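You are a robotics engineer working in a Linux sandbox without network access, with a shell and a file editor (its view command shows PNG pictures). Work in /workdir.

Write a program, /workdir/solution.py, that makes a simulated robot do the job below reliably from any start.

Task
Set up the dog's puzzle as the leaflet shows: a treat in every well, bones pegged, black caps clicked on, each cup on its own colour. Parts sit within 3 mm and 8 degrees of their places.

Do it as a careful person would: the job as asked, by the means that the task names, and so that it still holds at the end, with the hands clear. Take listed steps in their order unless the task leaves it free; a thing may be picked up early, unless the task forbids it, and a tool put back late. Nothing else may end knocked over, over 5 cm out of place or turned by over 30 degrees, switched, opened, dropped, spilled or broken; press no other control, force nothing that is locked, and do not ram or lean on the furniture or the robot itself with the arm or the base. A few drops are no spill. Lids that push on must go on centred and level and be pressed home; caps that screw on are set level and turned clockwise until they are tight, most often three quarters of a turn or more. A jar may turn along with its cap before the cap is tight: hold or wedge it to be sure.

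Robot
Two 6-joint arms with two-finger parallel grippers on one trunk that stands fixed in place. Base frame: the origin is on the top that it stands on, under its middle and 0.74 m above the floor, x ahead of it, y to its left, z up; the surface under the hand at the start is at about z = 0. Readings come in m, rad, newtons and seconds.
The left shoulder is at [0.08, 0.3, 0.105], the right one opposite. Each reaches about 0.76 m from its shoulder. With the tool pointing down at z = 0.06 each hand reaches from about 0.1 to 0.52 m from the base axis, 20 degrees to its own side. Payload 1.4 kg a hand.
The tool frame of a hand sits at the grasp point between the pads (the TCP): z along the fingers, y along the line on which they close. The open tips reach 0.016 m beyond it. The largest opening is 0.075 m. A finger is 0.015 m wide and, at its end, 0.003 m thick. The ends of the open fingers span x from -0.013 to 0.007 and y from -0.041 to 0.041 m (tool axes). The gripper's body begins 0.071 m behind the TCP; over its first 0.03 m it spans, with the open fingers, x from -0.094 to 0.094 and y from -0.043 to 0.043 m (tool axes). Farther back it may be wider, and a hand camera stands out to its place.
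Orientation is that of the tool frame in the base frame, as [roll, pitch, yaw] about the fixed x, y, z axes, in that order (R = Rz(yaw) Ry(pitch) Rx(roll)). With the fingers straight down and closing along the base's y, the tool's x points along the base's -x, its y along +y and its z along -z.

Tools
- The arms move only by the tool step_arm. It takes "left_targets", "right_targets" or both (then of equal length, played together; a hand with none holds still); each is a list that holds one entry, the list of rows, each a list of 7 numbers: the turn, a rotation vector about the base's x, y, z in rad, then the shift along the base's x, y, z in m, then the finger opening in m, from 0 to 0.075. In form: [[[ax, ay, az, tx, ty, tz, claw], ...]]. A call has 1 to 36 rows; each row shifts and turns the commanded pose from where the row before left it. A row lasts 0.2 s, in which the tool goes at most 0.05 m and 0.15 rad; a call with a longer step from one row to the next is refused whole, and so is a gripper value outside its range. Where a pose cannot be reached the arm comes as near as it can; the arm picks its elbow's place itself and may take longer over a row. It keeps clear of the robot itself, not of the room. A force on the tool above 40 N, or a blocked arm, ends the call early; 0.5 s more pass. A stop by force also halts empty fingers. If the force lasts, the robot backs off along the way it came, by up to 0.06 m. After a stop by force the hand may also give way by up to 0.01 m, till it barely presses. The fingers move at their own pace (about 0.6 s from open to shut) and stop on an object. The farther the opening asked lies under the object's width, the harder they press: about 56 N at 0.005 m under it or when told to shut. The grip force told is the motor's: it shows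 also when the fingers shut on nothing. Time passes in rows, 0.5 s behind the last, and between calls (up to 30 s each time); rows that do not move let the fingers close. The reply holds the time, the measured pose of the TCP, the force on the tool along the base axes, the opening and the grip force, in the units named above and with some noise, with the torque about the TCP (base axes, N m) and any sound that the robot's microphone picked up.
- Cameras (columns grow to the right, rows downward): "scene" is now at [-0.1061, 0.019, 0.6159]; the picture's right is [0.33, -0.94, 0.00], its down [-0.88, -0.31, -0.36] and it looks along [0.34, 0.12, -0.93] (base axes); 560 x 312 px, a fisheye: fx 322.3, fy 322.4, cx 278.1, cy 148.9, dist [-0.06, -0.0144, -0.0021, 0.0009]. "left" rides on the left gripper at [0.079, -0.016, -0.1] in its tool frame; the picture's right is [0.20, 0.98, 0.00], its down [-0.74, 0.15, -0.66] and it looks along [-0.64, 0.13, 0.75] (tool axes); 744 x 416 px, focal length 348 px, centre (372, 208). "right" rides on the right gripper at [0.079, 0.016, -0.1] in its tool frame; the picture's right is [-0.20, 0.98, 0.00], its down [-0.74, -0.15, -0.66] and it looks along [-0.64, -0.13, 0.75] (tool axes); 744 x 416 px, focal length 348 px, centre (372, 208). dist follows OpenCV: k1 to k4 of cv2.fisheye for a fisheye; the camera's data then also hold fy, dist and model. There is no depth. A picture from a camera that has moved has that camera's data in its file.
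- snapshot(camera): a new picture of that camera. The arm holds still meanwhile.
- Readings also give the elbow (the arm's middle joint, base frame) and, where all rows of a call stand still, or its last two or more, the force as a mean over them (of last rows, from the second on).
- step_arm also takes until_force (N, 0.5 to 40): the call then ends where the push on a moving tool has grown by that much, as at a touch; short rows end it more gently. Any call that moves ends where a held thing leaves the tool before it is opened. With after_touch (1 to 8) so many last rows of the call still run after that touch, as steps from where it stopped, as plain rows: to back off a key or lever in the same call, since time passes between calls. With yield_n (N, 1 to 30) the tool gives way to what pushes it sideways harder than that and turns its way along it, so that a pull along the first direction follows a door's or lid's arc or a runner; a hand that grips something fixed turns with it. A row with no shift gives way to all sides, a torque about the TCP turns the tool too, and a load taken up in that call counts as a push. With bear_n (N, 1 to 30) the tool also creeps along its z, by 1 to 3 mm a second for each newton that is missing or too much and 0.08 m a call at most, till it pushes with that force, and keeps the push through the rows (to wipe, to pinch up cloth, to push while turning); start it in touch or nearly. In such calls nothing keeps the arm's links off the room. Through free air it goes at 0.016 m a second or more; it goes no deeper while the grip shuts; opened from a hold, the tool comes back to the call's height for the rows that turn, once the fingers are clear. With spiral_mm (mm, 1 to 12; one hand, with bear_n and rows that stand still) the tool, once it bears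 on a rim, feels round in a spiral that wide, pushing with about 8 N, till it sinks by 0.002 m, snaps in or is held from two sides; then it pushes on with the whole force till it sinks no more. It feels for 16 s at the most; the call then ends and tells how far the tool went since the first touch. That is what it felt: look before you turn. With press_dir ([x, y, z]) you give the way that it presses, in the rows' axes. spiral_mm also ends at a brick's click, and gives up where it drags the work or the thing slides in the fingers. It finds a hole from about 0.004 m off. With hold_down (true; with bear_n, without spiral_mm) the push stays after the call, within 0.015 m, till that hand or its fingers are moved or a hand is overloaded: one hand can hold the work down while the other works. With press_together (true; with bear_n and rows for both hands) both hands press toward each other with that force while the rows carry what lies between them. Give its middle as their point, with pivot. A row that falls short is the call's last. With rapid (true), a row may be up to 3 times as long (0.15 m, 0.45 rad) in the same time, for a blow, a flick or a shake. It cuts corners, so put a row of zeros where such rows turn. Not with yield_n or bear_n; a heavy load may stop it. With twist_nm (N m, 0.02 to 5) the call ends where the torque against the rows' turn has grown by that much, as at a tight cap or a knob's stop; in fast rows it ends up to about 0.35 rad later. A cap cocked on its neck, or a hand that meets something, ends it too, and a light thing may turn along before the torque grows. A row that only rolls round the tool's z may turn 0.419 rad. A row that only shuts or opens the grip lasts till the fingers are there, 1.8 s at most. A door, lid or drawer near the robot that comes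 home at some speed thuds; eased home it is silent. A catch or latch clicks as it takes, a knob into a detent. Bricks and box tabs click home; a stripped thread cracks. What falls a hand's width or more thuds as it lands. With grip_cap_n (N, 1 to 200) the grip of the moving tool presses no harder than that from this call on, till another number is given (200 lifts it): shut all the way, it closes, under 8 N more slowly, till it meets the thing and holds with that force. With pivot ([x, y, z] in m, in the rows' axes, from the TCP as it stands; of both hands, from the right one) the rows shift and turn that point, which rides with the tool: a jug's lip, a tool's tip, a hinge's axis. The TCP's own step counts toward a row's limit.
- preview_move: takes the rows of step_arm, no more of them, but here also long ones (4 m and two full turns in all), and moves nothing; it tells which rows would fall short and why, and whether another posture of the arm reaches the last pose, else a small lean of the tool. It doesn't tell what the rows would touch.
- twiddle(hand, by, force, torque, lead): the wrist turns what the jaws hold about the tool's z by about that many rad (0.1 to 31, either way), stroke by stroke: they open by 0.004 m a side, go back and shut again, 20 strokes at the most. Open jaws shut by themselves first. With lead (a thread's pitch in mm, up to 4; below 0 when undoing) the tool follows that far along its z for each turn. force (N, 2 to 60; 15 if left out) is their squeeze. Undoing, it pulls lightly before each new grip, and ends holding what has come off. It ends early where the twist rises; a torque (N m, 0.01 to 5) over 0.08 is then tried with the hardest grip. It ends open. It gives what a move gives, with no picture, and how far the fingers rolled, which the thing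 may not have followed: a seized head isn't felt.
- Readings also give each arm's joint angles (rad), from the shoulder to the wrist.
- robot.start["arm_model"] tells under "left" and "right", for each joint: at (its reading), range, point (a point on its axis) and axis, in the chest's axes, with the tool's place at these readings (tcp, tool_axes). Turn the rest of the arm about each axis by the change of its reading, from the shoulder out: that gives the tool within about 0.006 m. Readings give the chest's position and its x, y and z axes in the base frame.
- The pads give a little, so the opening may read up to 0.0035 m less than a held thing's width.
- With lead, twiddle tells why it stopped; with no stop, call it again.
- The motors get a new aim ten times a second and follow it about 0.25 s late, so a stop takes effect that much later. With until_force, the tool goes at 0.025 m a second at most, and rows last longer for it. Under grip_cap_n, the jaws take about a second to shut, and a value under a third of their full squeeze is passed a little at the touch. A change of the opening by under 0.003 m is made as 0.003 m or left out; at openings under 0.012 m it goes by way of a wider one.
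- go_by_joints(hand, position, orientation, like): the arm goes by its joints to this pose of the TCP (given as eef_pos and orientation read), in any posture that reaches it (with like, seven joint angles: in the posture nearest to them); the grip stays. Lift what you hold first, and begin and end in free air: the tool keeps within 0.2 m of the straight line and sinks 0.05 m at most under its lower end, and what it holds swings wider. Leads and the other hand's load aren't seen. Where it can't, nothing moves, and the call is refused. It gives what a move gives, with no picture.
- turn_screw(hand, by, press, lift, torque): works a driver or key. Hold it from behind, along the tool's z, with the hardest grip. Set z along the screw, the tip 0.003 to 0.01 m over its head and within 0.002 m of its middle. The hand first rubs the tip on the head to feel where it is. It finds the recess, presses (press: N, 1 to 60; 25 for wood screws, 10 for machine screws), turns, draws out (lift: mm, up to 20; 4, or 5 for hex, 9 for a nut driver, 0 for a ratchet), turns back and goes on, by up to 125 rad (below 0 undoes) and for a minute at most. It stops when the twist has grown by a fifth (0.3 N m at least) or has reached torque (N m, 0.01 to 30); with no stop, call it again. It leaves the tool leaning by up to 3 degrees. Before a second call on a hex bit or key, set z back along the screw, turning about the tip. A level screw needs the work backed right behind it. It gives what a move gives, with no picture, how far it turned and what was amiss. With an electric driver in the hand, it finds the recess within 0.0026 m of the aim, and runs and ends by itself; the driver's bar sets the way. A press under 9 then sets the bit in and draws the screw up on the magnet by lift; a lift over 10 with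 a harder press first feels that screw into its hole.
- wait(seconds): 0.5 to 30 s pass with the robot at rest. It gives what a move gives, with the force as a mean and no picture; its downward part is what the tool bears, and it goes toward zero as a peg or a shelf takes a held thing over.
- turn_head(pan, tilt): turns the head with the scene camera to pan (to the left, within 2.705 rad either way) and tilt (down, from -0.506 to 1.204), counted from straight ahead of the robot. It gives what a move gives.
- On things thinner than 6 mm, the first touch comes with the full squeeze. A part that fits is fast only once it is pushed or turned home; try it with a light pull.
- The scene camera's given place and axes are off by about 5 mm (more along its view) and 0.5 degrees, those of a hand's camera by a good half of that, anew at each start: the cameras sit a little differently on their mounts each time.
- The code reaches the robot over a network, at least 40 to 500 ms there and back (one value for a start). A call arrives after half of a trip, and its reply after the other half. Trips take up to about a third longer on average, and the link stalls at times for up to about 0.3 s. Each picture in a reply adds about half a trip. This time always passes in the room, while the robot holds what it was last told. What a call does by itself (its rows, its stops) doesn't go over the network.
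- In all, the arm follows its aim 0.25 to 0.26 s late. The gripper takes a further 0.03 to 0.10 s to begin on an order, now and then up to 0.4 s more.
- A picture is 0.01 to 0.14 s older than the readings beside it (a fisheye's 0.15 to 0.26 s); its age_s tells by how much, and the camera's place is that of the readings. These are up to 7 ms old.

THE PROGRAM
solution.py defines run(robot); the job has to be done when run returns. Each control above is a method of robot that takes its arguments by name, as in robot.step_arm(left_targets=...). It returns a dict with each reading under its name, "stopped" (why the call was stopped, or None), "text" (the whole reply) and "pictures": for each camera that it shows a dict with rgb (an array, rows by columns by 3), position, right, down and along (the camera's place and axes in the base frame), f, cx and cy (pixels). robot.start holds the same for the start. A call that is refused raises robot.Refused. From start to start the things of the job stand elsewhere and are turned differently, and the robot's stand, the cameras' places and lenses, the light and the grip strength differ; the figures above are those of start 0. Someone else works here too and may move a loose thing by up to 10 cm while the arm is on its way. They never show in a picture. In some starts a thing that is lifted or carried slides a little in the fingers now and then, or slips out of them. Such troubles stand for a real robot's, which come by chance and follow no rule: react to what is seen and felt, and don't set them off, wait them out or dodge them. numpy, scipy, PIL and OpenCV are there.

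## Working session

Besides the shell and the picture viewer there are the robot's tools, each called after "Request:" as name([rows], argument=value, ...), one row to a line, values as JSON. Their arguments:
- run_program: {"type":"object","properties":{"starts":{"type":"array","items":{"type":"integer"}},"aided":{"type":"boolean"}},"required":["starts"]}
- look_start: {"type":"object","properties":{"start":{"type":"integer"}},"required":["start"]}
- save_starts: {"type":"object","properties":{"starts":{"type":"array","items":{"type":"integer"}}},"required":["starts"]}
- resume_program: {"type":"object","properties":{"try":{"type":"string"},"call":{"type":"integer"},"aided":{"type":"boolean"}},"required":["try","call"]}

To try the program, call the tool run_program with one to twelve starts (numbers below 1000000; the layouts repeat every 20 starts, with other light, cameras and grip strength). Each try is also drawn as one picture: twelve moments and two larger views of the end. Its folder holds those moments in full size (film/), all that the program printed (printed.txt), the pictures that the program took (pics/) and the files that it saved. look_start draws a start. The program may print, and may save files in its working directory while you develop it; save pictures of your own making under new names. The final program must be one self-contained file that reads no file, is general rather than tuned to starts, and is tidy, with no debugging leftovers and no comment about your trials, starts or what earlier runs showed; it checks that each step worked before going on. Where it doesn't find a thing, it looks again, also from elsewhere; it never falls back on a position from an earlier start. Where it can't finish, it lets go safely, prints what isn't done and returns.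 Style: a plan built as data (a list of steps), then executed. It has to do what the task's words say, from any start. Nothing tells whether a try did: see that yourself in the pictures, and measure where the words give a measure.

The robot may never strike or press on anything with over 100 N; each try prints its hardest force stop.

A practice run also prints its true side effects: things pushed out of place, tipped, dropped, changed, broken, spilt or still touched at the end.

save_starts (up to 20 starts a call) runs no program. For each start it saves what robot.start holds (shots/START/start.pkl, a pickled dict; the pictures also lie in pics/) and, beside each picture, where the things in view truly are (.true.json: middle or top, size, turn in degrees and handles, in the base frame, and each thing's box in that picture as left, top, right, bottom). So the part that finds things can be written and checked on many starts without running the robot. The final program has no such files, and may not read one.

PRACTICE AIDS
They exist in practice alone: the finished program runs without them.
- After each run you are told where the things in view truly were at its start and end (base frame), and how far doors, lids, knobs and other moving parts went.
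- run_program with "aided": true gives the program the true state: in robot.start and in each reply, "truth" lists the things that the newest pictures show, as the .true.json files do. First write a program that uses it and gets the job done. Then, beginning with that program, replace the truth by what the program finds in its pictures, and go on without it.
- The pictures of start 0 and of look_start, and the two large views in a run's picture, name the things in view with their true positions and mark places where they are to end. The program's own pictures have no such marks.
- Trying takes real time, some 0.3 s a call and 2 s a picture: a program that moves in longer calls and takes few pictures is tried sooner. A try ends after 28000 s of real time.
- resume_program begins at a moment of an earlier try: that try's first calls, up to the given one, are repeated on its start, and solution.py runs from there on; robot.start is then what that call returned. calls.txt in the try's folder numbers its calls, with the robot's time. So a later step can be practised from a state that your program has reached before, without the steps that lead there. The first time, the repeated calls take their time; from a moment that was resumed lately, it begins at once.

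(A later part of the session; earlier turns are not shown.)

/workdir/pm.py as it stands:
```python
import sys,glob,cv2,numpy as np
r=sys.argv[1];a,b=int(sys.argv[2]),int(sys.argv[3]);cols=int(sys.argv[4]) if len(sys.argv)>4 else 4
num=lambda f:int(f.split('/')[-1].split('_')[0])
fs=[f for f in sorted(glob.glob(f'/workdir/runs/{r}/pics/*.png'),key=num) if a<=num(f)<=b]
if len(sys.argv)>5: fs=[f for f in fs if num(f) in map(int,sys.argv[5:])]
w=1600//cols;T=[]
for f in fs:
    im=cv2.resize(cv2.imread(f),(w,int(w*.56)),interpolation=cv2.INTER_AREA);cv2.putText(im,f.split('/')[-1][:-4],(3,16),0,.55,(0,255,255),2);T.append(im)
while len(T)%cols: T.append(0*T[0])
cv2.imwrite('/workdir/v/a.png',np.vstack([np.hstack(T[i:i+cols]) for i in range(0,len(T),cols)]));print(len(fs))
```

Request:
run_program(starts=[320,322,324,327,328,332,336,337,334,325,323,330])

```text
start 320: the program ran to its end; ended at 1567 s after 568 calls; force stops 0; side effects: none; picture: runs/028_start320/film.png
truly, at the start (base frame, m): marrow treat middle [0.111, 0.127, 0.009], turned 135.0 degrees; marrow treat middle [0.168, 0.105, 0.013], turned -76.0 degrees; marrow treat middle [0.228, 0.188, 0.018], turned -128.0 degrees; marrow treat middle [0.28, 0.215, 0.018], turned 166.0 degrees; marrow treat middle [0.515, 0.297, 0.011], turned 96.0 degrees; marrow treat middle [0.289, 0.358, 0.018], turned -173.0 degrees; marrow treat middle [0.422, 0.375, 0.011], turned 178.0 degrees; marrow treat middle [0.29, 0.266, 0.018], turned -47.0 degrees; green puzzle cup middle [0.45, 0.17, 0.03], turned -90.0 degrees; red puzzle cup middle [0.381, 0.22, 0.03], turned 21.0 degrees; yellow puzzle cup middle [0.488, 0.018, 0.03], turned 1.0 degrees; purple puzzle cup middle [0.365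, 0.371, 0.027], turned 114.0 degrees; bone paddle middle [0.455, -0.28, 0.021], turned -90.0 degrees; lock peg middle [0.426, -0.021, 0.028], turned 149.0 degrees; bone paddle middle [0.37, -0.28, 0.021], turned -90.0 degrees; lock peg middle [0.286, -0.375, 0.028], turned -60.0 degrees
truly, at the end (base frame, m): green puzzle cup middle [0.253, 0.072, 0.06], turned -129.0 degrees; red puzzle cup middle [0.254, 0.004, 0.06], turned -19.0 degrees; yellow puzzle cup middle [0.255, -0.064, 0.06], turned 14.0 degrees; purple puzzle cup middle [0.254, -0.132, 0.06], turned -22.0 degrees; bone paddle middle [0.347, -0.098, 0.051], turned -89.0 degrees; lock peg middle [0.326, -0.098, 0.046], turned 112.0 degrees; bone paddle middle [0.347, 0.039, 0.051], turned -90.0 degrees; lock peg middle [0.325, 0.038, 0.046], turned -41.0 degrees; black post cap middle [0.358, -0.098, 0.073], turned 131.0 degrees; black post cap middle [0.358, 0.038, 0.073], turned -4.0 degrees
green cup: the green cup is not on its seat
green cup: the green cup is not where it was seen

start 322: the program ran to its end; ended at 1245 s after 461 calls; force stops 14, the hardest at 50 N; side effects: none; picture: runs/028_start322/film.png
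truly, at the start (base frame, m): marrow treat middle [0.217, 0.166, 0.018], turned 50.0 degrees; marrow treat middle [0.273, 0.27, 0.018], turned 30.0 degrees; marrow treat middle [0.085, 0.128, 0.009], turned 174.0 degrees; marrow treat middle [0.129, 0.092, 0.009], turned -11.0 degrees; marrow treat middle [0.362, 0.34, 0.018], turned 41.0 degrees; marrow treat middle [0.318, 0.256, 0.018], turned -63.0 degrees; marrow treat middle [0.308, 0.203, 0.018], turned 44.0 degrees; marrow treat middle [0.293, 0.144, 0.018], turned -90.0 degrees; green puzzle cup middle [0.419, 0.176, 0.03], turned 28.0 degrees; red puzzle cup middle [0.467, 0.359, 0.03], turned -20.0 degrees; yellow puzzle cup middle [0.473, -0.007, 0.03], turned -157.0 degrees; purple puzzle cup middle [0.376, 0.27, 0.03], turned -109.0 degrees; bone paddle middle [0.494, -0.313, 0.021], turned -17.0 degrees; lock peg middle [0.472, -0.227, 0.028], turned 64.0 degrees; bone paddle middle [0.37, -0.28, 0.021], turned -90.0 degrees; lock peg middle [0.313, -0.388, 0.028], turned 89.0 degrees
truly, at the end (base frame, m): marrow treat middle [0.359, 0.075, 0.027], turned 2.0 degrees; marrow treat middle [0.255, -0.064, 0.027], turned -21.0 degrees; marrow treat middle [0.358, -0.062, 0.027], turned -34.0 degrees; marrow treat middle [0.255, 0.072, 0.027], turned -6.0 degrees; marrow treat middle [0.256, 0.004, 0.027], turned -133.0 degrees; marrow treat middle [0.256, -0.134, 0.027], turned -14.0 degrees; marrow treat middle [0.359, 0.0, 0.027], turned -76.0 degrees; green puzzle cup middle [0.42, 0.176, 0.03], turned 28.0 degrees; red puzzle cup middle [0.468, 0.359, 0.03], turned -19.0 degrees; yellow puzzle cup middle [0.474, -0.007, 0.03], turned -156.0 degrees; purple puzzle cup middle [0.377, 0.27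, 0.03], turned -109.0 degrees; bone paddle middle [0.349, -0.097, 0.051], turned -95.0 degrees; lock peg middle [0.474, -0.227, 0.028], turned 64.0 degrees; bone paddle middle [0.349, 0.037, 0.051], turned -90.0 degrees; lock peg middle [0.325, -0.273, 0.018], turned -119.0 degrees; black post cap middle [0.359, 0.038, 0.073], turned 178.0 degrees
ght hand): the force on the tool passed its limit at 40 N (the readings are from after the stop); the commanded pose is now the measured one
peg 1: the right arm stopped: stopped in row 4 (right hand): the force on the tool passed its limit at 46 N (the readings are from after the stop); the commanded pose is now the measured one
peg 1: the right arm stopped: stopped in row 4 (right hand): the force on the tool passed its limit at 40 N (the readings are from after the stop); the commanded pose is now the measured one
peg 1: the right arm stopped: stopped in row 4 (right hand): the force on the tool passed its limit at 49 N (the readings are from after the stop); the commanded pose is now the measured one
peg 1: the right arm stopped: stopped in row 4 (right hand): the force on the tool passed its limit at 50 N (the readings are from after the stop); the commanded pose is now the measured one
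peg 1: the right arm stopped: stopped in row 4 (right hand): the force on the tool passed its limit at 50 N (the readings are from after the stop); the commanded pose is now the measured one
peg 1: the right arm stopped: stopped in row 4 (right hand): the force on the tool passed its limit at 47 N (the readings are from after the stop); the commanded pose is now the measured one
peg 1: the right arm stopped: stopped in row 7 (right hand): the force on the tool passed its limit at 41 N (the readings are from after the stop); the commanded pose is now the measured one
peg 1: the right arm stopped: stopped in row 4 (right hand): the force on the tool passed its limit at 49 N (the readings are from after the stop); the commanded pose is now the measured one
peg 1: the right arm stopped: stopped in row 4 (right hand): the force on the tool passed its limit at 47 N (the readings are from after the stop); the commanded pose is now the measured one
peg 1: the right arm stopped: stopped in row 4 (right hand): the force on the tool passed its limit at 40 N (the readings are from after the stop); the commanded pose is now the measured one
peg 1: the right arm stopped: stopped in row 4 (right hand): the force on the tool passed its limit at 49 N (the readings are from after the stop); the commanded pose is now the measured one
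peg 1: the right arm stopped: stopped in row 4 (right hand): the force on the tool passed its limit at 43 N (the readings are from after the stop); the commanded pose is now the measured one
Not done: peg 1, peg 2, purple cup, yellow cup, red cup, green cup

start 324: the program ran to its end; ended at 1046 s after 456 calls; force stops 0; side effects: none; picture: runs/028_start324/film.png
truly, at the start (base frame, m): marrow treat middle [0.162, 0.194, 0.009], turned -17.0 degrees; marrow treat middle [0.24, 0.38, 0.018], turned 150.0 degrees; marrow treat middle [0.23, 0.32, 0.018], turned 101.0 degrees; marrow treat middle [0.25, 0.261, 0.018], turned 64.0 degrees; marrow treat middle [0.324, 0.385, 0.018], turned -73.0 degrees; marrow treat middle [0.4, 0.283, 0.018], turned -178.0 degrees; marrow treat middle [0.298, 0.255, 0.018], turned -90.0 degrees; marrow treat middle [0.345, 0.283, 0.018], turned 130.0 degrees; green puzzle cup middle [0.464, 0.073, 0.03], turned 139.0 degrees; red puzzle cup middle [0.425, 0.397, 0.03], turned 151.0 degrees; yellow puzzle cup middle [0.344, 0.218, 0.03], turned 88.0 degrees; purple puzzle cup middle [0.519, 0.305, 0.026], turned 116.0 degrees; bone paddle middle [0.455, -0.23, 0.021], turned -90.0 degrees; lock peg middle [0.493, -0.058, 0.028], turned -71.0 degrees; bone paddle middle [0.37, -0.23, 0.021], turned -90.0 degrees; lock peg middle [0.297, -0.311, 0.028], turned -90.0 degrees
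truly, at the end (base frame, m): green puzzle cup middle [0.254, 0.122, 0.06], turned 96.0 degrees; red puzzle cup middle [0.255, 0.054, 0.06], turned 75.0 degrees; yellow puzzle cup middle [0.254, -0.014, 0.06], turned 13.0 degrees; purple puzzle cup middle [0.255, -0.082, 0.06], turned 44.0 degrees; bone paddle middle [0.348, -0.048, 0.051], turned -90.0 degrees; lock peg middle [0.326, -0.047, 0.046], turned -76.0 degrees; bone paddle middle [0.347, 0.088, 0.051], turned -90.0 degrees; lock peg middle [0.326, 0.087, 0.046], turned -91.0 degrees; black post cap middle [0.358, 0.088, 0.073], turned -29.0 degrees; black post cap middle [0.358, -0.048, 0.073], turned 76.0 degrees
treat 3: the treat is not where it was seen

start 327: the program ran to its end; ended at 1393 s after 492 calls; force stops 0; side effects: none; picture: runs/028_start327/film.png
truly, at the start (base frame, m): marrow treat middle [0.262, 0.371, 0.013], turned 46.0 degrees; marrow treat middle [0.115, 0.108, 0.009], turned 61.0 degrees; marrow treat middle [0.236, 0.236, 0.018], turned 31.0 degrees; marrow treat middle [0.199, 0.142, 0.018], turned -15.0 degrees; marrow treat middle [0.331, 0.357, 0.018], turned -64.0 degrees; marrow treat middle [0.39, 0.318, 0.018], turned -64.0 degrees; marrow treat middle [0.364, 0.252, 0.018], turned -55.0 degrees; marrow treat middle [0.499, 0.253, 0.018], turned -175.0 degrees; green puzzle cup middle [0.492, 0.134, 0.03], turned 2.0 degrees; red puzzle cup middle [0.478, 0.338, 0.03], turned -99.0 degrees; yellow puzzle cup middle [0.408, 0.188, 0.03], turned 75.0 degrees; purple puzzle cup middle [0.388, 0.383, 0.025], turned -95.0 degrees; bone paddle middle [0.481, -0.333, 0.021], turned -144.0 degrees; lock peg middle [0.452, 0.029, 0.028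], turned -161.0 degrees; bone paddle middle [0.307, -0.37, 0.021], turned -1.0 degrees; lock peg middle [0.319, -0.277, 0.028], turned -41.0 degrees
truly, at the end (base frame, m): green puzzle cup middle [0.254, 0.071, 0.06], turned -38.0 degrees; red puzzle cup middle [0.254, 0.005, 0.06], turned -167.0 degrees; yellow puzzle cup middle [0.255, -0.064, 0.06], turned 5.0 degrees; purple puzzle cup middle [0.254, -0.131, 0.06], turned 121.0 degrees; bone paddle middle [0.347, -0.098, 0.051], turned -92.0 degrees; lock peg middle [0.326, -0.098, 0.046], turned 167.0 degrees; bone paddle middle [0.347, 0.039, 0.051], turned -90.0 degrees; lock peg middle [0.326, 0.038, 0.046], turned -49.0 degrees; black post cap middle [0.358, 0.038, 0.073], turned -76.0 degrees; black post cap middle [0.358, -0.098, 0.073], turned 57.0 degrees
treat 5: the treat sits askew in the fingers

start 328: the program ran to its end; ended at 1005 s after 436 calls; force stops 0; side effects: none; picture: runs/028_start328/film.png
truly, at the start (base frame, m): marrow treat middle [0.08, 0.142, 0.009], turned -82.0 degrees; marrow treat middle [0.276, 0.352, 0.018], turned -167.0 degrees; marrow treat middle [0.097, 0.101, 0.009], turned -172.0 degrees; marrow treat middle [0.231, 0.273, 0.018], turned 168.0 degrees; marrow treat middle [0.365, 0.32, 0.018], turned -26.0 degrees; marrow treat middle [0.298, 0.31, 0.018], turned 160.0 degrees; marrow treat middle [0.485, 0.312, 0.018], turned -114.0 degrees; marrow treat middle [0.293, 0.144, 0.018], turned -90.0 degrees; green puzzle cup middle [0.465, 0.158, 0.03], turned 116.0 degrees; red puzzle cup middle [0.358, 0.232, 0.03], turned 163.0 degrees; yellow puzzle cup middle [0.447, 0.04, 0.03], turned -88.0 degrees; purple puzzle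 cup middle [0.421, 0.356, 0.03], turned 156.0 degrees; bone paddle middle [0.484, -0.342, 0.021], turned 104.0 degrees; lock peg middle [0.449, -0.105, 0.028], turned 54.0 degrees; bone paddle middle [0.37, -0.28, 0.021], turned -90.0 degrees; lock peg middle [0.305, -0.29, 0.028], turned -90.0 degrees
truly, at the end (base frame, m): green puzzle cup middle [0.254, 0.073, 0.06], turned 160.0 degrees; red puzzle cup middle [0.254, 0.005, 0.06], turned 121.0 degrees; yellow puzzle cup middle [0.254, -0.065, 0.06], turned -134.0 degrees; purple puzzle cup middle [0.254, -0.131, 0.06], turned 87.0 degrees; bone paddle middle [0.347, -0.097, 0.051], turned -90.0 degrees; lock peg middle [0.326, 0.039, 0.046], turned 40.0 degrees; bone paddle middle [0.347, 0.039, 0.051], turned -90.0 degrees; lock peg middle [0.326, -0.097, 0.046], turned -97.0 degrees; black post cap middle [0.358, 0.038, 0.073], turned -79.0 degrees; black post cap middle [0.358, -0.098, 0.073], turned 13.0 degrees

start 332: the program ran to its end; ended at 1169 s after 436 calls; force stops 0; side effects: none; picture: runs/028_start332/film.png
truly, at the start (base frame, m): marrow treat middle [0.235, 0.351, 0.018], turned 65.0 degrees; marrow treat middle [0.185, 0.187, 0.018], turned -32.0 degrees; marrow treat middle [0.272, 0.207, 0.018], turned -143.0 degrees; marrow treat middle [0.181, 0.1, 0.018], turned -67.0 degrees; marrow treat middle [0.314, 0.277, 0.018], turned 127.0 degrees; marrow treat middle [0.408, 0.31, 0.018], turned 13.0 degrees; marrow treat middle [0.446, 0.239, 0.018], turned 28.0 degrees; marrow treat middle [0.301, 0.355, 0.018], turned -36.0 degrees; green puzzle cup middle [0.475, 0.153, 0.03], turned -173.0 degrees; red puzzle cup middle [0.358, 0.218, 0.03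], turned -144.0 degrees; yellow puzzle cup middle [0.47, -0.009, 0.03], turned 49.0 degrees; purple puzzle cup middle [0.488, 0.327, 0.03], turned -137.0 degrees; bone paddle middle [0.47, -0.262, 0.021], turned -93.0 degrees; lock peg middle [0.45, -0.107, 0.028], turned -171.0 degrees; bone paddle middle [0.37, -0.28, 0.021], turned -90.0 degrees; lock peg middle [0.305, -0.29, 0.028], turned -90.0 degrees
truly, at the end (base frame, m): green puzzle cup middle [0.254, 0.072, 0.06], turned -143.0 degrees; red puzzle cup middle [0.254, 0.005, 0.06], turned 173.0 degrees; yellow puzzle cup middle [0.255, -0.063, 0.06], turned 70.0 degrees; purple puzzle cup middle [0.254, -0.131, 0.06], turned 153.0 degrees; bone paddle middle [0.347, 0.039, 0.051], turned -91.0 degrees; lock peg middle [0.326, -0.097, 0.046], turned 168.0 degrees; bone paddle middle [0.348, -0.097, 0.051], turned -90.0 degrees; lock peg middle [0.326, 0.039, 0.046], turned -97.0 degrees; black post cap middle [0.358, 0.038, 0.073], turned 146.0 degrees; black post cap middle [0.358, -0.098, 0.073], turned 112.0 degrees
treat 1: the treat sits askew in the fingers
red cup: the red cup is not where it was seen

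start 336: the program ran to its end; ended at 1005 s after 422 calls; force stops 0; side effects: none; picture: runs/028_start336/film.png
truly, at the start (base frame, m): marrow treat middle [0.099, 0.183, 0.009], turned 93.0 degrees; marrow treat middle [0.248, 0.254, 0.018], turned -134.0 degrees; marrow treat middle [0.053, 0.099, 0.009], turned 83.0 degrees; marrow treat middle [0.231, 0.148, 0.018], turned -90.0 degrees; marrow treat middle [0.368, 0.201, 0.018], turned -168.0 degrees; marrow treat middle [0.361, 0.334, 0.018], turned -90.0 degrees; marrow treat middle [0.298, 0.205, 0.018], turned -90.0 degrees; marrow treat middle [0.293, 0.144, 0.018], turned -90.0 degrees; green puzzle cup middle [0.484, 0.093, 0.03], turned -131.0 degrees; red puzzle cup middle [0.394, 0.266, 0.03], turned 24.0 degrees; yellow puzzle cup middle [0.465, -0.035, 0.03], turned 139.0 degrees; purple puzzle cup middle [0.48, 0.262, 0.03], turned -3.0 degrees; bone paddle middle [0.481, -0.314, 0.021], turned -170.0 degrees; lock peg middle [0.454, -0.234, 0.028], turned -74.0 degrees; bone paddle middle [0.37, -0.28, 0.021], turned -90.0 degrees; lock peg middle [0.308, -0.265, 0.028], turned -96.0 degrees
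truly, at the end (base frame, m): green puzzle cup middle [0.254, 0.071, 0.06], turned -99.0 degrees; red puzzle cup middle [0.255, 0.004, 0.06], turned -63.0 degrees; yellow puzzle cup middle [0.255, -0.064, 0.06], turned 147.0 degrees; purple puzzle cup middle [0.253, -0.132, 0.06], turned -64.0 degrees; bone paddle middle [0.347, 0.039, 0.051], turned -91.0 degrees; lock peg middle [0.326, 0.039, 0.046], turned -88.0 degrees; bone paddle middle [0.348, -0.098, 0.051], turned -90.0 degrees; lock peg middle [0.326, -0.098, 0.046], turned -110.0 degrees; black post cap middle [0.358, 0.038, 0.073], turned 80.0 degrees; black post cap middle [0.358, -0.098, 0.073], turned 120.0 degrees
cap 2: the right arm stopped: stopped in row 9 (right hand): the held thing left the tool; the commanded pose is now the measured one

start 337: the program ran to its end; ended at 1183 s after 438 calls; force stops 0; side effects: none; picture: runs/028_start337/film.png
truly, at the start (base frame, m): marrow treat middle [0.189, 0.201, 0.018], turned -94.0 degrees; marrow treat middle [0.182, 0.262, 0.018], turned -138.0 degrees; marrow treat middle [0.088, 0.162, 0.009], turned -51.0 degrees; marrow treat middle [0.318, 0.323, 0.018], turned -72.0 degrees; marrow treat middle [0.231, 0.29, 0.018], turned 90.0 degrees; marrow treat middle [0.329, 0.389, 0.018], turned -95.0 degrees; marrow treat middle [0.305, 0.276, 0.018], turned 34.0 degrees; green puzzle cup middle [0.435, 0.146, 0.03], turned 54.0 degrees; yellow puzzle cup middle [0.325, 0.22, 0.03], turned -90.0 degrees; purple puzzle cup middle [0.41, 0.408, 0.03], turned -105.0 degrees; bone paddle middle [0.405, -0.23, 0.021], turned -90.0 degrees; lock peg middle [0.405, 0.077, 0.028], turned 54.0 degrees; bone paddle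 middle [0.304, -0.23, 0.021], turned -99.0 degrees; lock peg middle [0.333, -0.34, 0.028], turned -88.0 degrees; black post cap middle [0.134, -0.163, 0.018], turned 83.0 degrees; black post cap middle [0.199, -0.323, 0.018], turned -105.0 degrees
truly, at the end (base frame, m): green puzzle cup middle [0.204, 0.123, 0.06], turned 97.0 degrees; red puzzle cup middle [0.205, 0.055, 0.06], turned -72.0 degrees; yellow puzzle cup middle [0.204, -0.014, 0.06], turned -178.0 degrees; purple puzzle cup middle [0.204, -0.081, 0.06], turned 177.0 degrees; bone paddle middle [0.298, 0.088, 0.051], turned -90.0 degrees; lock peg middle [0.276, 0.088, 0.046], turned 72.0 degrees; bone paddle middle [0.298, -0.047, 0.051], turned -90.0 degrees; lock peg middle [0.276, -0.048, 0.046], turned 73.0 degrees; black post cap middle [0.308, -0.048, 0.073], turned 107.0 degrees; black post cap middle [0.308, 0.088, 0.073], turned 109.0 degrees
treat 6: the left hand doesn't get down to the treat

start 334: the program ran to its end; ended at 1113 s after 452 calls; force stops 0; side effects: none; picture: runs/028_start334/film.png
truly, at the start (base frame, m): marrow treat middle [0.114, 0.222, 0.011], turned 97.0 degrees; marrow treat middle [0.217, 0.193, 0.018], turned 155.0 degrees; marrow treat middle [0.132, 0.162, 0.018], turned -12.0 degrees; marrow treat middle [0.433, 0.398, 0.018], turned -143.0 degrees; marrow treat middle [0.383, 0.277, 0.018], turned 24.0 degrees; marrow treat middle [0.269, 0.275, 0.018], turned -52.0 degrees; green puzzle cup middle [0.409, 0.161, 0.03], turned -64.0 degrees; red puzzle cup middle [0.325, 0.31, 0.03], turned -90.0 degrees; yellow puzzle cup middle [0.428, -0.056, 0.03], turned 12.0 degrees; purple puzzle cup middle [0.305, 0.375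, 0.03], turned 161.0 degrees; bone paddle middle [0.424, -0.215, 0.021], turned -81.0 degrees; lock peg middle [0.427, 0.039, 0.028], turned 71.0 degrees; bone paddle middle [0.293, -0.332, 0.021], turned 61.0 degrees; lock peg middle [0.356, -0.23, 0.028], turned 172.0 degrees; black post cap middle [0.056, -0.156, 0.009], turned -141.0 degrees; black post cap middle [0.191, -0.339, 0.018], turned 89.0 degrees
truly, at the end (base frame, m): green puzzle cup middle [0.204, 0.122, 0.06], turned -132.0 degrees; red puzzle cup middle [0.204, 0.054, 0.06], turned -156.0 degrees; yellow puzzle cup middle [0.204, -0.014, 0.06], turned 75.0 degrees; purple puzzle cup middle [0.203, -0.081, 0.06], turned 75.0 degrees; bone paddle middle [0.298, 0.088, 0.051], turned -91.0 degrees; lock peg middle [0.277, 0.088, 0.046], turned 152.0 degrees; bone paddle middle [0.298, -0.048, 0.051], turned -91.0 degrees; lock peg middle [0.275, -0.048, 0.046], turned 154.0 degrees; black post cap middle [0.308, 0.088, 0.073], turned 91.0 degrees; black post cap middle [0.308, -0.048, 0.073], turned -168.0 degrees
purple cup: the purple cup is not where it was seen

start 325: the program ran to its end; ended at 1991 s after 647 calls; force stops 0; side effects: none; picture: runs/028_start325/film.png
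truly, at the start (base frame, m): marrow treat middle [0.273, 0.221, 0.018], turned -72.0 degrees; marrow treat middle [0.231, 0.372, 0.013], turned -10.0 degrees; marrow treat middle [0.124, 0.15, 0.009], turned -71.0 degrees; marrow treat middle [0.275, 0.275, 0.018], turned 162.0 degrees; marrow treat middle [0.412, 0.289, 0.018], turned -46.0 degrees; marrow treat middle [0.402, 0.372, 0.013], turned -74.0 degrees; marrow treat middle [0.521, 0.211, 0.011], turned -88.0 degrees; marrow treat middle [0.445, 0.354, 0.018], turned 103.0 degrees; green puzzle cup middle [0.376, 0.189, 0.03], turned 157.0 degrees; red puzzle cup middle [0.35, 0.28, 0.03], turned 102.0 degrees; yellow puzzle cup middle [0.456, 0.105, 0.03], turned 147.0 degrees; purple puzzle cup middle [0.512, 0.273, 0.027], turned -85.0 degrees; bone paddle middle [0.483, -0.348, 0.021], turned 72.0 degrees; lock peg middle [0.455, 0.01, 0.028], turned -150.0 degrees; bone paddle middle [0.37, -0.28, 0.021], turned -90.0 degrees; lock peg middle [0.388, -0.365, 0.028], turned -79.0 degrees
truly, at the end (base frame, m): green puzzle cup middle [0.254, 0.072, 0.06], turned 137.0 degrees; red puzzle cup middle [0.255, 0.004, 0.06], turned 49.0 degrees; yellow puzzle cup middle [0.254, -0.064, 0.06], turned 106.0 degrees; purple puzzle cup middle [0.254, -0.132, 0.06], turned -129.0 degrees; bone paddle middle [0.348, -0.098, 0.051], turned -90.0 degrees; lock peg middle [0.327, 0.038, 0.046], turned -134.0 degrees; bone paddle middle [0.348, 0.039, 0.051], turned -90.0 degrees; lock peg middle [0.326, -0.097, 0.046], turned -74.0 degrees; black post cap middle [0.358, 0.038, 0.073], turned 168.0 degrees; black post cap middle [0.358, -0.098, 0.073], turned 47.0 degrees
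treat 6: the treat is not where it was seen
treat 6: the treat is not where it was seen
treat 8: the treat is not where it was seen

start 323: the program ran to its end; ended at 1094 s after 469 calls; force stops 0; side effects: none; picture: runs/028_start323/film.png
truly, at the start (base frame, m): marrow treat middle [0.263, 0.205, 0.018], turned 177.0 degrees; marrow treat middle [0.264, 0.243, 0.018], turned -3.0 degrees; marrow treat middle [0.199, 0.188, 0.018], turned -173.0 degrees; marrow treat middle [0.129, 0.159, 0.009], turned -48.0 degrees; marrow treat middle [0.446, 0.322, 0.018], turned 179.0 degrees; marrow treat middle [0.289, 0.288, 0.018], turned 170.0 degrees; marrow treat middle [0.313, 0.33, 0.018], turned -144.0 degrees; marrow treat middle [0.293, 0.144, 0.018], turned -90.0 degrees; green puzzle cup middle [0.486, -0.122, 0.03], turned -6.0 degrees; red puzzle cup middle [0.45, 0.245, 0.03], turned -54.0 degrees; yellow puzzle cup middle [0.474, 0.072, 0.03], turned 120.0 degrees; purple puzzle cup middle [0.372, 0.195, 0.03], turned 131.0 degrees; bone paddle middle [0.408, -0.247, 0.021], turned 155.0 degrees; lock peg middle [0.422, -0.111, 0.028], turned -136.0 degrees; bone paddle middle [0.343, -0.384, 0.021], turned -48.0 degrees; lock peg middle [0.305, -0.29, 0.028], turned -90.0 degrees
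truly, at the end (base frame, m): marrow treat middle [0.255, 0.072, 0.027], turned 168.0 degrees; green puzzle cup middle [0.253, 0.072, 0.06], turned 48.0 degrees; red puzzle cup middle [0.253, 0.004, 0.06], turned -103.0 degrees; yellow puzzle cup middle [0.255, -0.064, 0.06], turned 59.0 degrees; purple puzzle cup middle [0.254, -0.132, 0.06], turned 87.0 degrees; bone paddle middle [0.347, 0.039, 0.051], turned -91.0 degrees; lock peg middle [0.326, 0.038, 0.046], turned -167.0 degrees; bone paddle middle [0.347, -0.098, 0.051], turned -90.0 degrees; lock peg middle [0.326, -0.098, 0.046], turned -92.0 degrees; black post cap middle [0.358, 0.038, 0.073], turned -153.0 degrees; black post cap middle [0.358, -0.098, 0.073], turned -58.0 degrees
cap 2: the cap has swung in the fingers

start 330: the program ran to its end; ended at 832 s after 382 calls; force stops 0; side effects: none; picture: runs/028_start330/film.png
truly, at the start (base frame, m): marrow treat middle [0.169, -0.024, 0.013], turned -7.0 degrees; marrow treat middle [0.159, -0.089, 0.011], turned 94.0 degrees; marrow treat middle [0.259, 0.158, 0.018], turned 21.0 degrees; marrow treat middle [0.262, 0.036, 0.018], turned 174.0 degrees; marrow treat middle [0.302, 0.158, 0.018], turned -127.0 degrees; marrow treat middle [0.387, 0.114, 0.018], turned -104.0 degrees; marrow treat middle [0.298, 0.005, 0.018], turned -90.0 degrees; marrow treat middle [0.293, -0.056, 0.018], turned -90.0 degrees; green puzzle cup middle [0.45, -0.069, 0.03], turned -91.0 degrees; red puzzle cup middle [0.324, 0.058, 0.03], turned 89.0 degrees; yellow puzzle cup middle [0.353, -0.042, 0.03], turned 111.0 degrees; purple puzzle cup middle [0.419, 0.045, 0.03], turned -40.0 degrees; bone paddle middle [0.455,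 -0.48, 0.021], turned -90.0 degrees; lock peg middle [0.437, -0.35, 0.028], turned -43.0 degrees; bone paddle middle [0.37, -0.48, 0.021], turned -90.0 degrees; lock peg middle [0.352, -0.584, 0.028], turned 57.0 degrees
truly, at the end (base frame, m): marrow treat middle [0.255, -0.265, 0.027], turned -171.0 degrees; green puzzle cup middle [0.254, -0.127, 0.06], turned -66.0 degrees; red puzzle cup middle [0.254, -0.196, 0.06], turned 70.0 degrees; yellow puzzle cup middle [0.254, -0.264, 0.06], turned 86.0 degrees; purple puzzle cup middle [0.255, -0.333, 0.06], turned -113.0 degrees; bone paddle middle [0.348, -0.162, 0.051], turned -90.0 degrees; lock peg middle [0.326, -0.162, 0.046], turned -40.0 degrees; bone paddle middle [0.348, -0.298, 0.051], turned -90.0 degrees; lock peg middle [0.326, -0.298, 0.046], turned 101.0 degrees; black post cap middle [0.358, -0.162, 0.073], turned 33.0 degrees; black post cap middle [0.358, -0.298, 0.073], turned -49.0 degrees
```

```bash
cd /workdir; cut -c1-150 runs/028_start322/printed.txt | head -8; ls runs/028_start322; wc -l runs/028_start322/calls.txt; sed -n 325,400p runs/028_start322/calls.txt | cut -c1-150; ls runs/028_start322/pics/*.png | tail -50 | xargs -n1 basename | tr '\n' ' '
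```

```text
peg 1: the right arm stopped: stopped in row 10 (right hand): the held thing left the tool; the commanded pose is now the measured one
peg 1: the right arm stopped: stopped in row 4 (right hand): the force on the tool passed its limit at 45 N (the readings are from after the stop); th
peg 1: the right arm stopped: stopped in row 4 (right hand): the force on the tool passed its limit at 40 N (the readings are from after the stop); th
peg 1: the right arm stopped: stopped in row 4 (right hand): the force on the tool passed its limit at 46 N (the readings are from after the stop); th
peg 1: the right arm stopped: stopped in row 4 (right hand): the force on the tool passed its limit at 40 N (the readings are from after the stop); th
peg 1: the right arm stopped: stopped in row 4 (right hand): the force on the tool passed its limit at 49 N (the readings are from after the stop); th
peg 1: the right arm stopped: stopped in row 4 (right hand): the force on the tool passed its limit at 50 N (the readings are from after the stop); th
peg 1: the right arm stopped: stopped in row 4 (right hand): the force on the tool passed its limit at 50 N (the readings are from after the stop); th
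calls.txt
film
film.png
pics
printed.txt
solution.py
461 runs/028_start322/calls.txt
325 817.2 s go_by_joints
326 826.0 s step_arm
327 826.9 s step_arm
328 828.0 s wait
329 828.1 s snapshot
330 839.9 s step_arm
331 840.0 s snapshot
332 845.8 s step_arm
333 846.0 s snapshot
334 849.7 s step_arm
335 851.1 s step_arm
336 852.7 s step_arm
337 853.5 s go_by_joints
338 862.3 s step_arm
339 863.4 s wait
340 863.5 s snapshot
341 875.2 s step_arm
342 875.3 s snapshot
343 881.4 s step_arm
344 881.5 s snapshot
345 885.1 s step_arm
346 887.7 s step_arm
347 889.0 s step_arm
348 890.7 s step_arm
349 891.5 s go_by_joints
350 900.4 s step_arm
351 901.2 s step_arm
352 902.3 s wait
353 902.4 s snapshot
354 914.5 s step_arm
355 914.6 s snapshot
356 920.8 s step_arm
357 920.9 s snapshot
358 924.6 s step_arm
359 927.0 s step_arm
360 928.3 s step_arm
361 930.0 s step_arm
362 930.8 s go_by_joints
363 939.7 s step_arm
364 940.5 s step_arm
365 941.6 s wait
366 941.8 s snapshot
367 954.3 s step_arm
368 954.5 s snapshot
369 960.6 s step_arm
370 960.7 s snapshot
371 964.3 s step_arm
372 966.7 s step_arm
373 968.0 s step_arm
374 969.7 s step_arm
375 970.5 s go_by_joints
376 979.5 s step_arm
377 980.6 s wait
378 980.8 s snapshot
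379 992.5 s step_arm
380 992.6 s snapshot
381 998.6 s step_arm
382 998.8 s snapshot
383 1002.3 s step_arm
384 1004.8 s step_arm
385 1006.1 s step_arm
386 1007.7 s step_arm
387 1008.6 s go_by_joints
388 1017.4 s step_arm
389 1018.6 s wait
390 1018.7 s snapshot
391 1030.5 s step_arm
392 1030.6 s snapshot
393 1036.9 s step_arm
394 1037.0 s snapshot
395 1040.6 s step_arm
396 1043.0 s step_arm
397 1044.6 s step_arm
398 1045.4 s go_by_joints
399 1054.0 s step_arm
400 1055.1 s wait
299_right.png 304_right.png 306_right.png 312_right.png 319_right.png 322_right.png 327_right.png 335_scene.png 338_right.png 340_right.png 342_right.png 352_scene.png 354_right.png 356_right.png 363_scene.png 365_right.png 367_right.png 376_scene.png 378_right.png 380_right.png 387_scene.png 389_right.png 391_right.png 400_scene.png 402_right.png 404_right.png 413_scene.png 415_right.png 417_right.png 425_scene.png 427_right.png 429_right.png 437_scene.png 439_right.png 441_right.png 448_scene.png 450_right.png 452_right.png 461_scene.png 463_right.png 465_right.png 474_scene.png 476_right.png 478_right.png 485_scene.png 487_right.png 489_right.png 498_scene.png 500_right.png 502_right.png 
```

View /workdir/runs/028_start322/film.png

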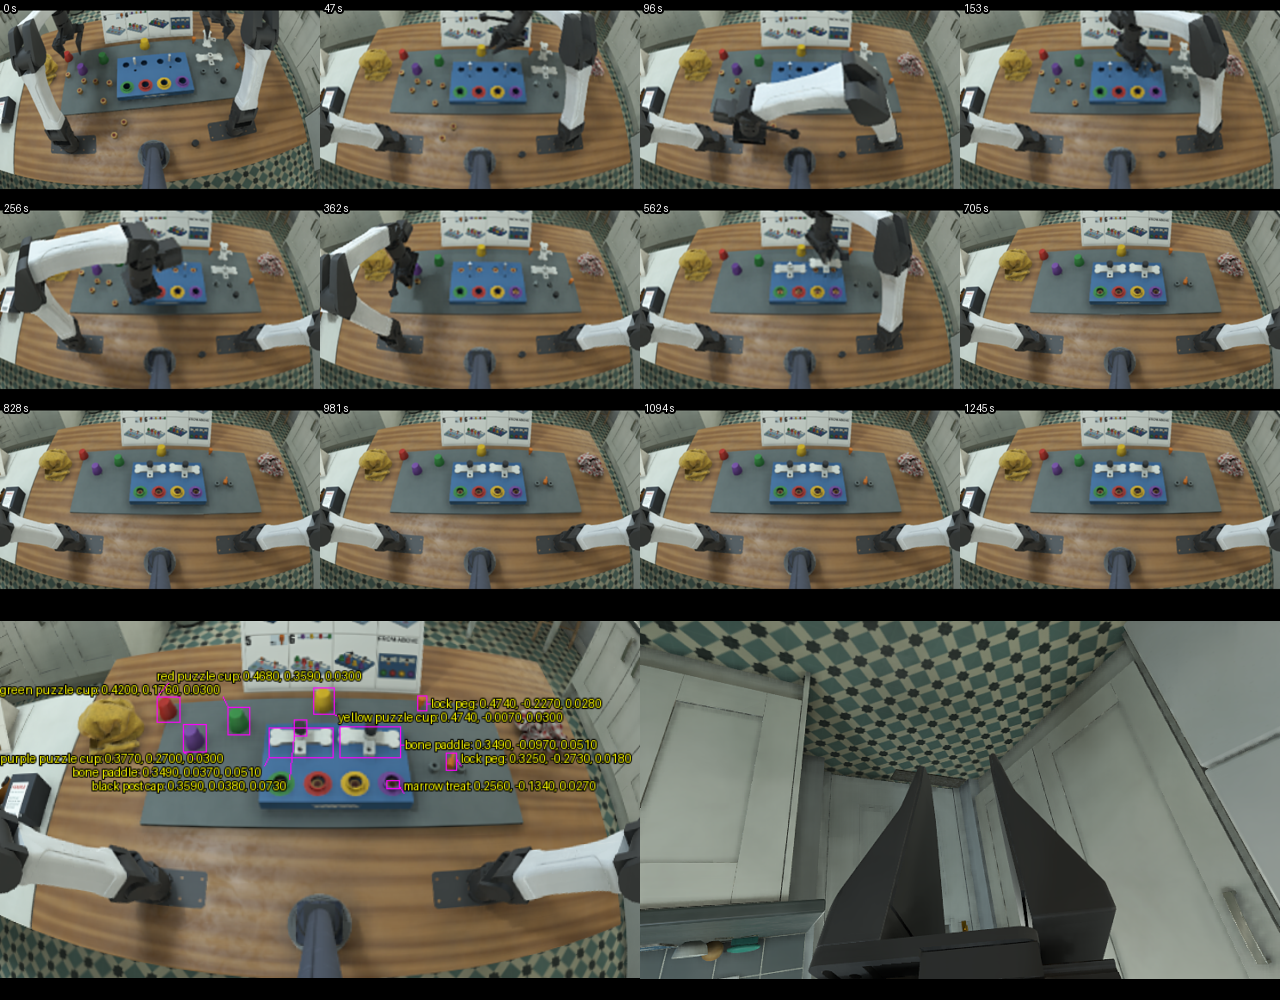

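```bash
cd /workdir; python3 pm.py 028_start322 327 502 2 338 340 342 356 367 502; grep -n -i "stand\b\|stands\|socket\|holder" src/*.py | head -20
```

```text
6
src/b_vision.py:173:def stands_out(inside, outside, colour, strict=0.6):
src/b_vision.py:174:    """How well a colour passes for that of a part which stands out from its ground, from 0 to 1."""
src/b_vision.py:184:    match = np.where(outer == COLOUR_INDEX["any"], stands_out(inside, outside, inner),
src/b_vision.py:318:    """The inner ends of the plates on which the arms stand."""
src/c_arm.py:17:    ZERO, SAG, MOUNT, STAND = slice(0, 6), slice(6, 12), slice(12, 18), slice(18, 21)
src/c_arm.py:38:        return shifted(forward(self.hand, q + self.joint_errors(q)), self.values[self.STAND])
src/c_arm.py:42:        q = solve_joints(self.hand, shifted(pose, -self.values[self.STAND]))
src/d_survey.py:377:        return 0.3 * (stands_out(body, ground, own, 1.0) - 0.8) + 0.15 * shows * end
src/d_survey.py:381:        end = min(end, 4 * stands_out(colour(rings[2]), ground, own, 1.0) - 2.5)
src/d_survey.py:382:    return 0.3 * (stands_out(body, ground, own, 1.0) - 1) + 0.13 * (shows * end + 0.7 * shows - 0.9)
src/e_room.py:46:    """What stands in the way: columns (as of a part), boxes (pose, half sizes), rods (a, b, radius), and the mat."""
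src/f_moves.py:101:            q = solve_joints(arm.hand, (points + Z * up - values[Calibration.STAND], axes)) - values[Calibration.ZERO]
src/f_moves.py:206:    q = solve_joints(arm.hand, (positions - values[Calibration.STAND], axes)) - values[Calibration.ZERO]
src/g_job.py:277:        """The view with the seated parts masked; for a look at one of them, only those that stand higher."""
```

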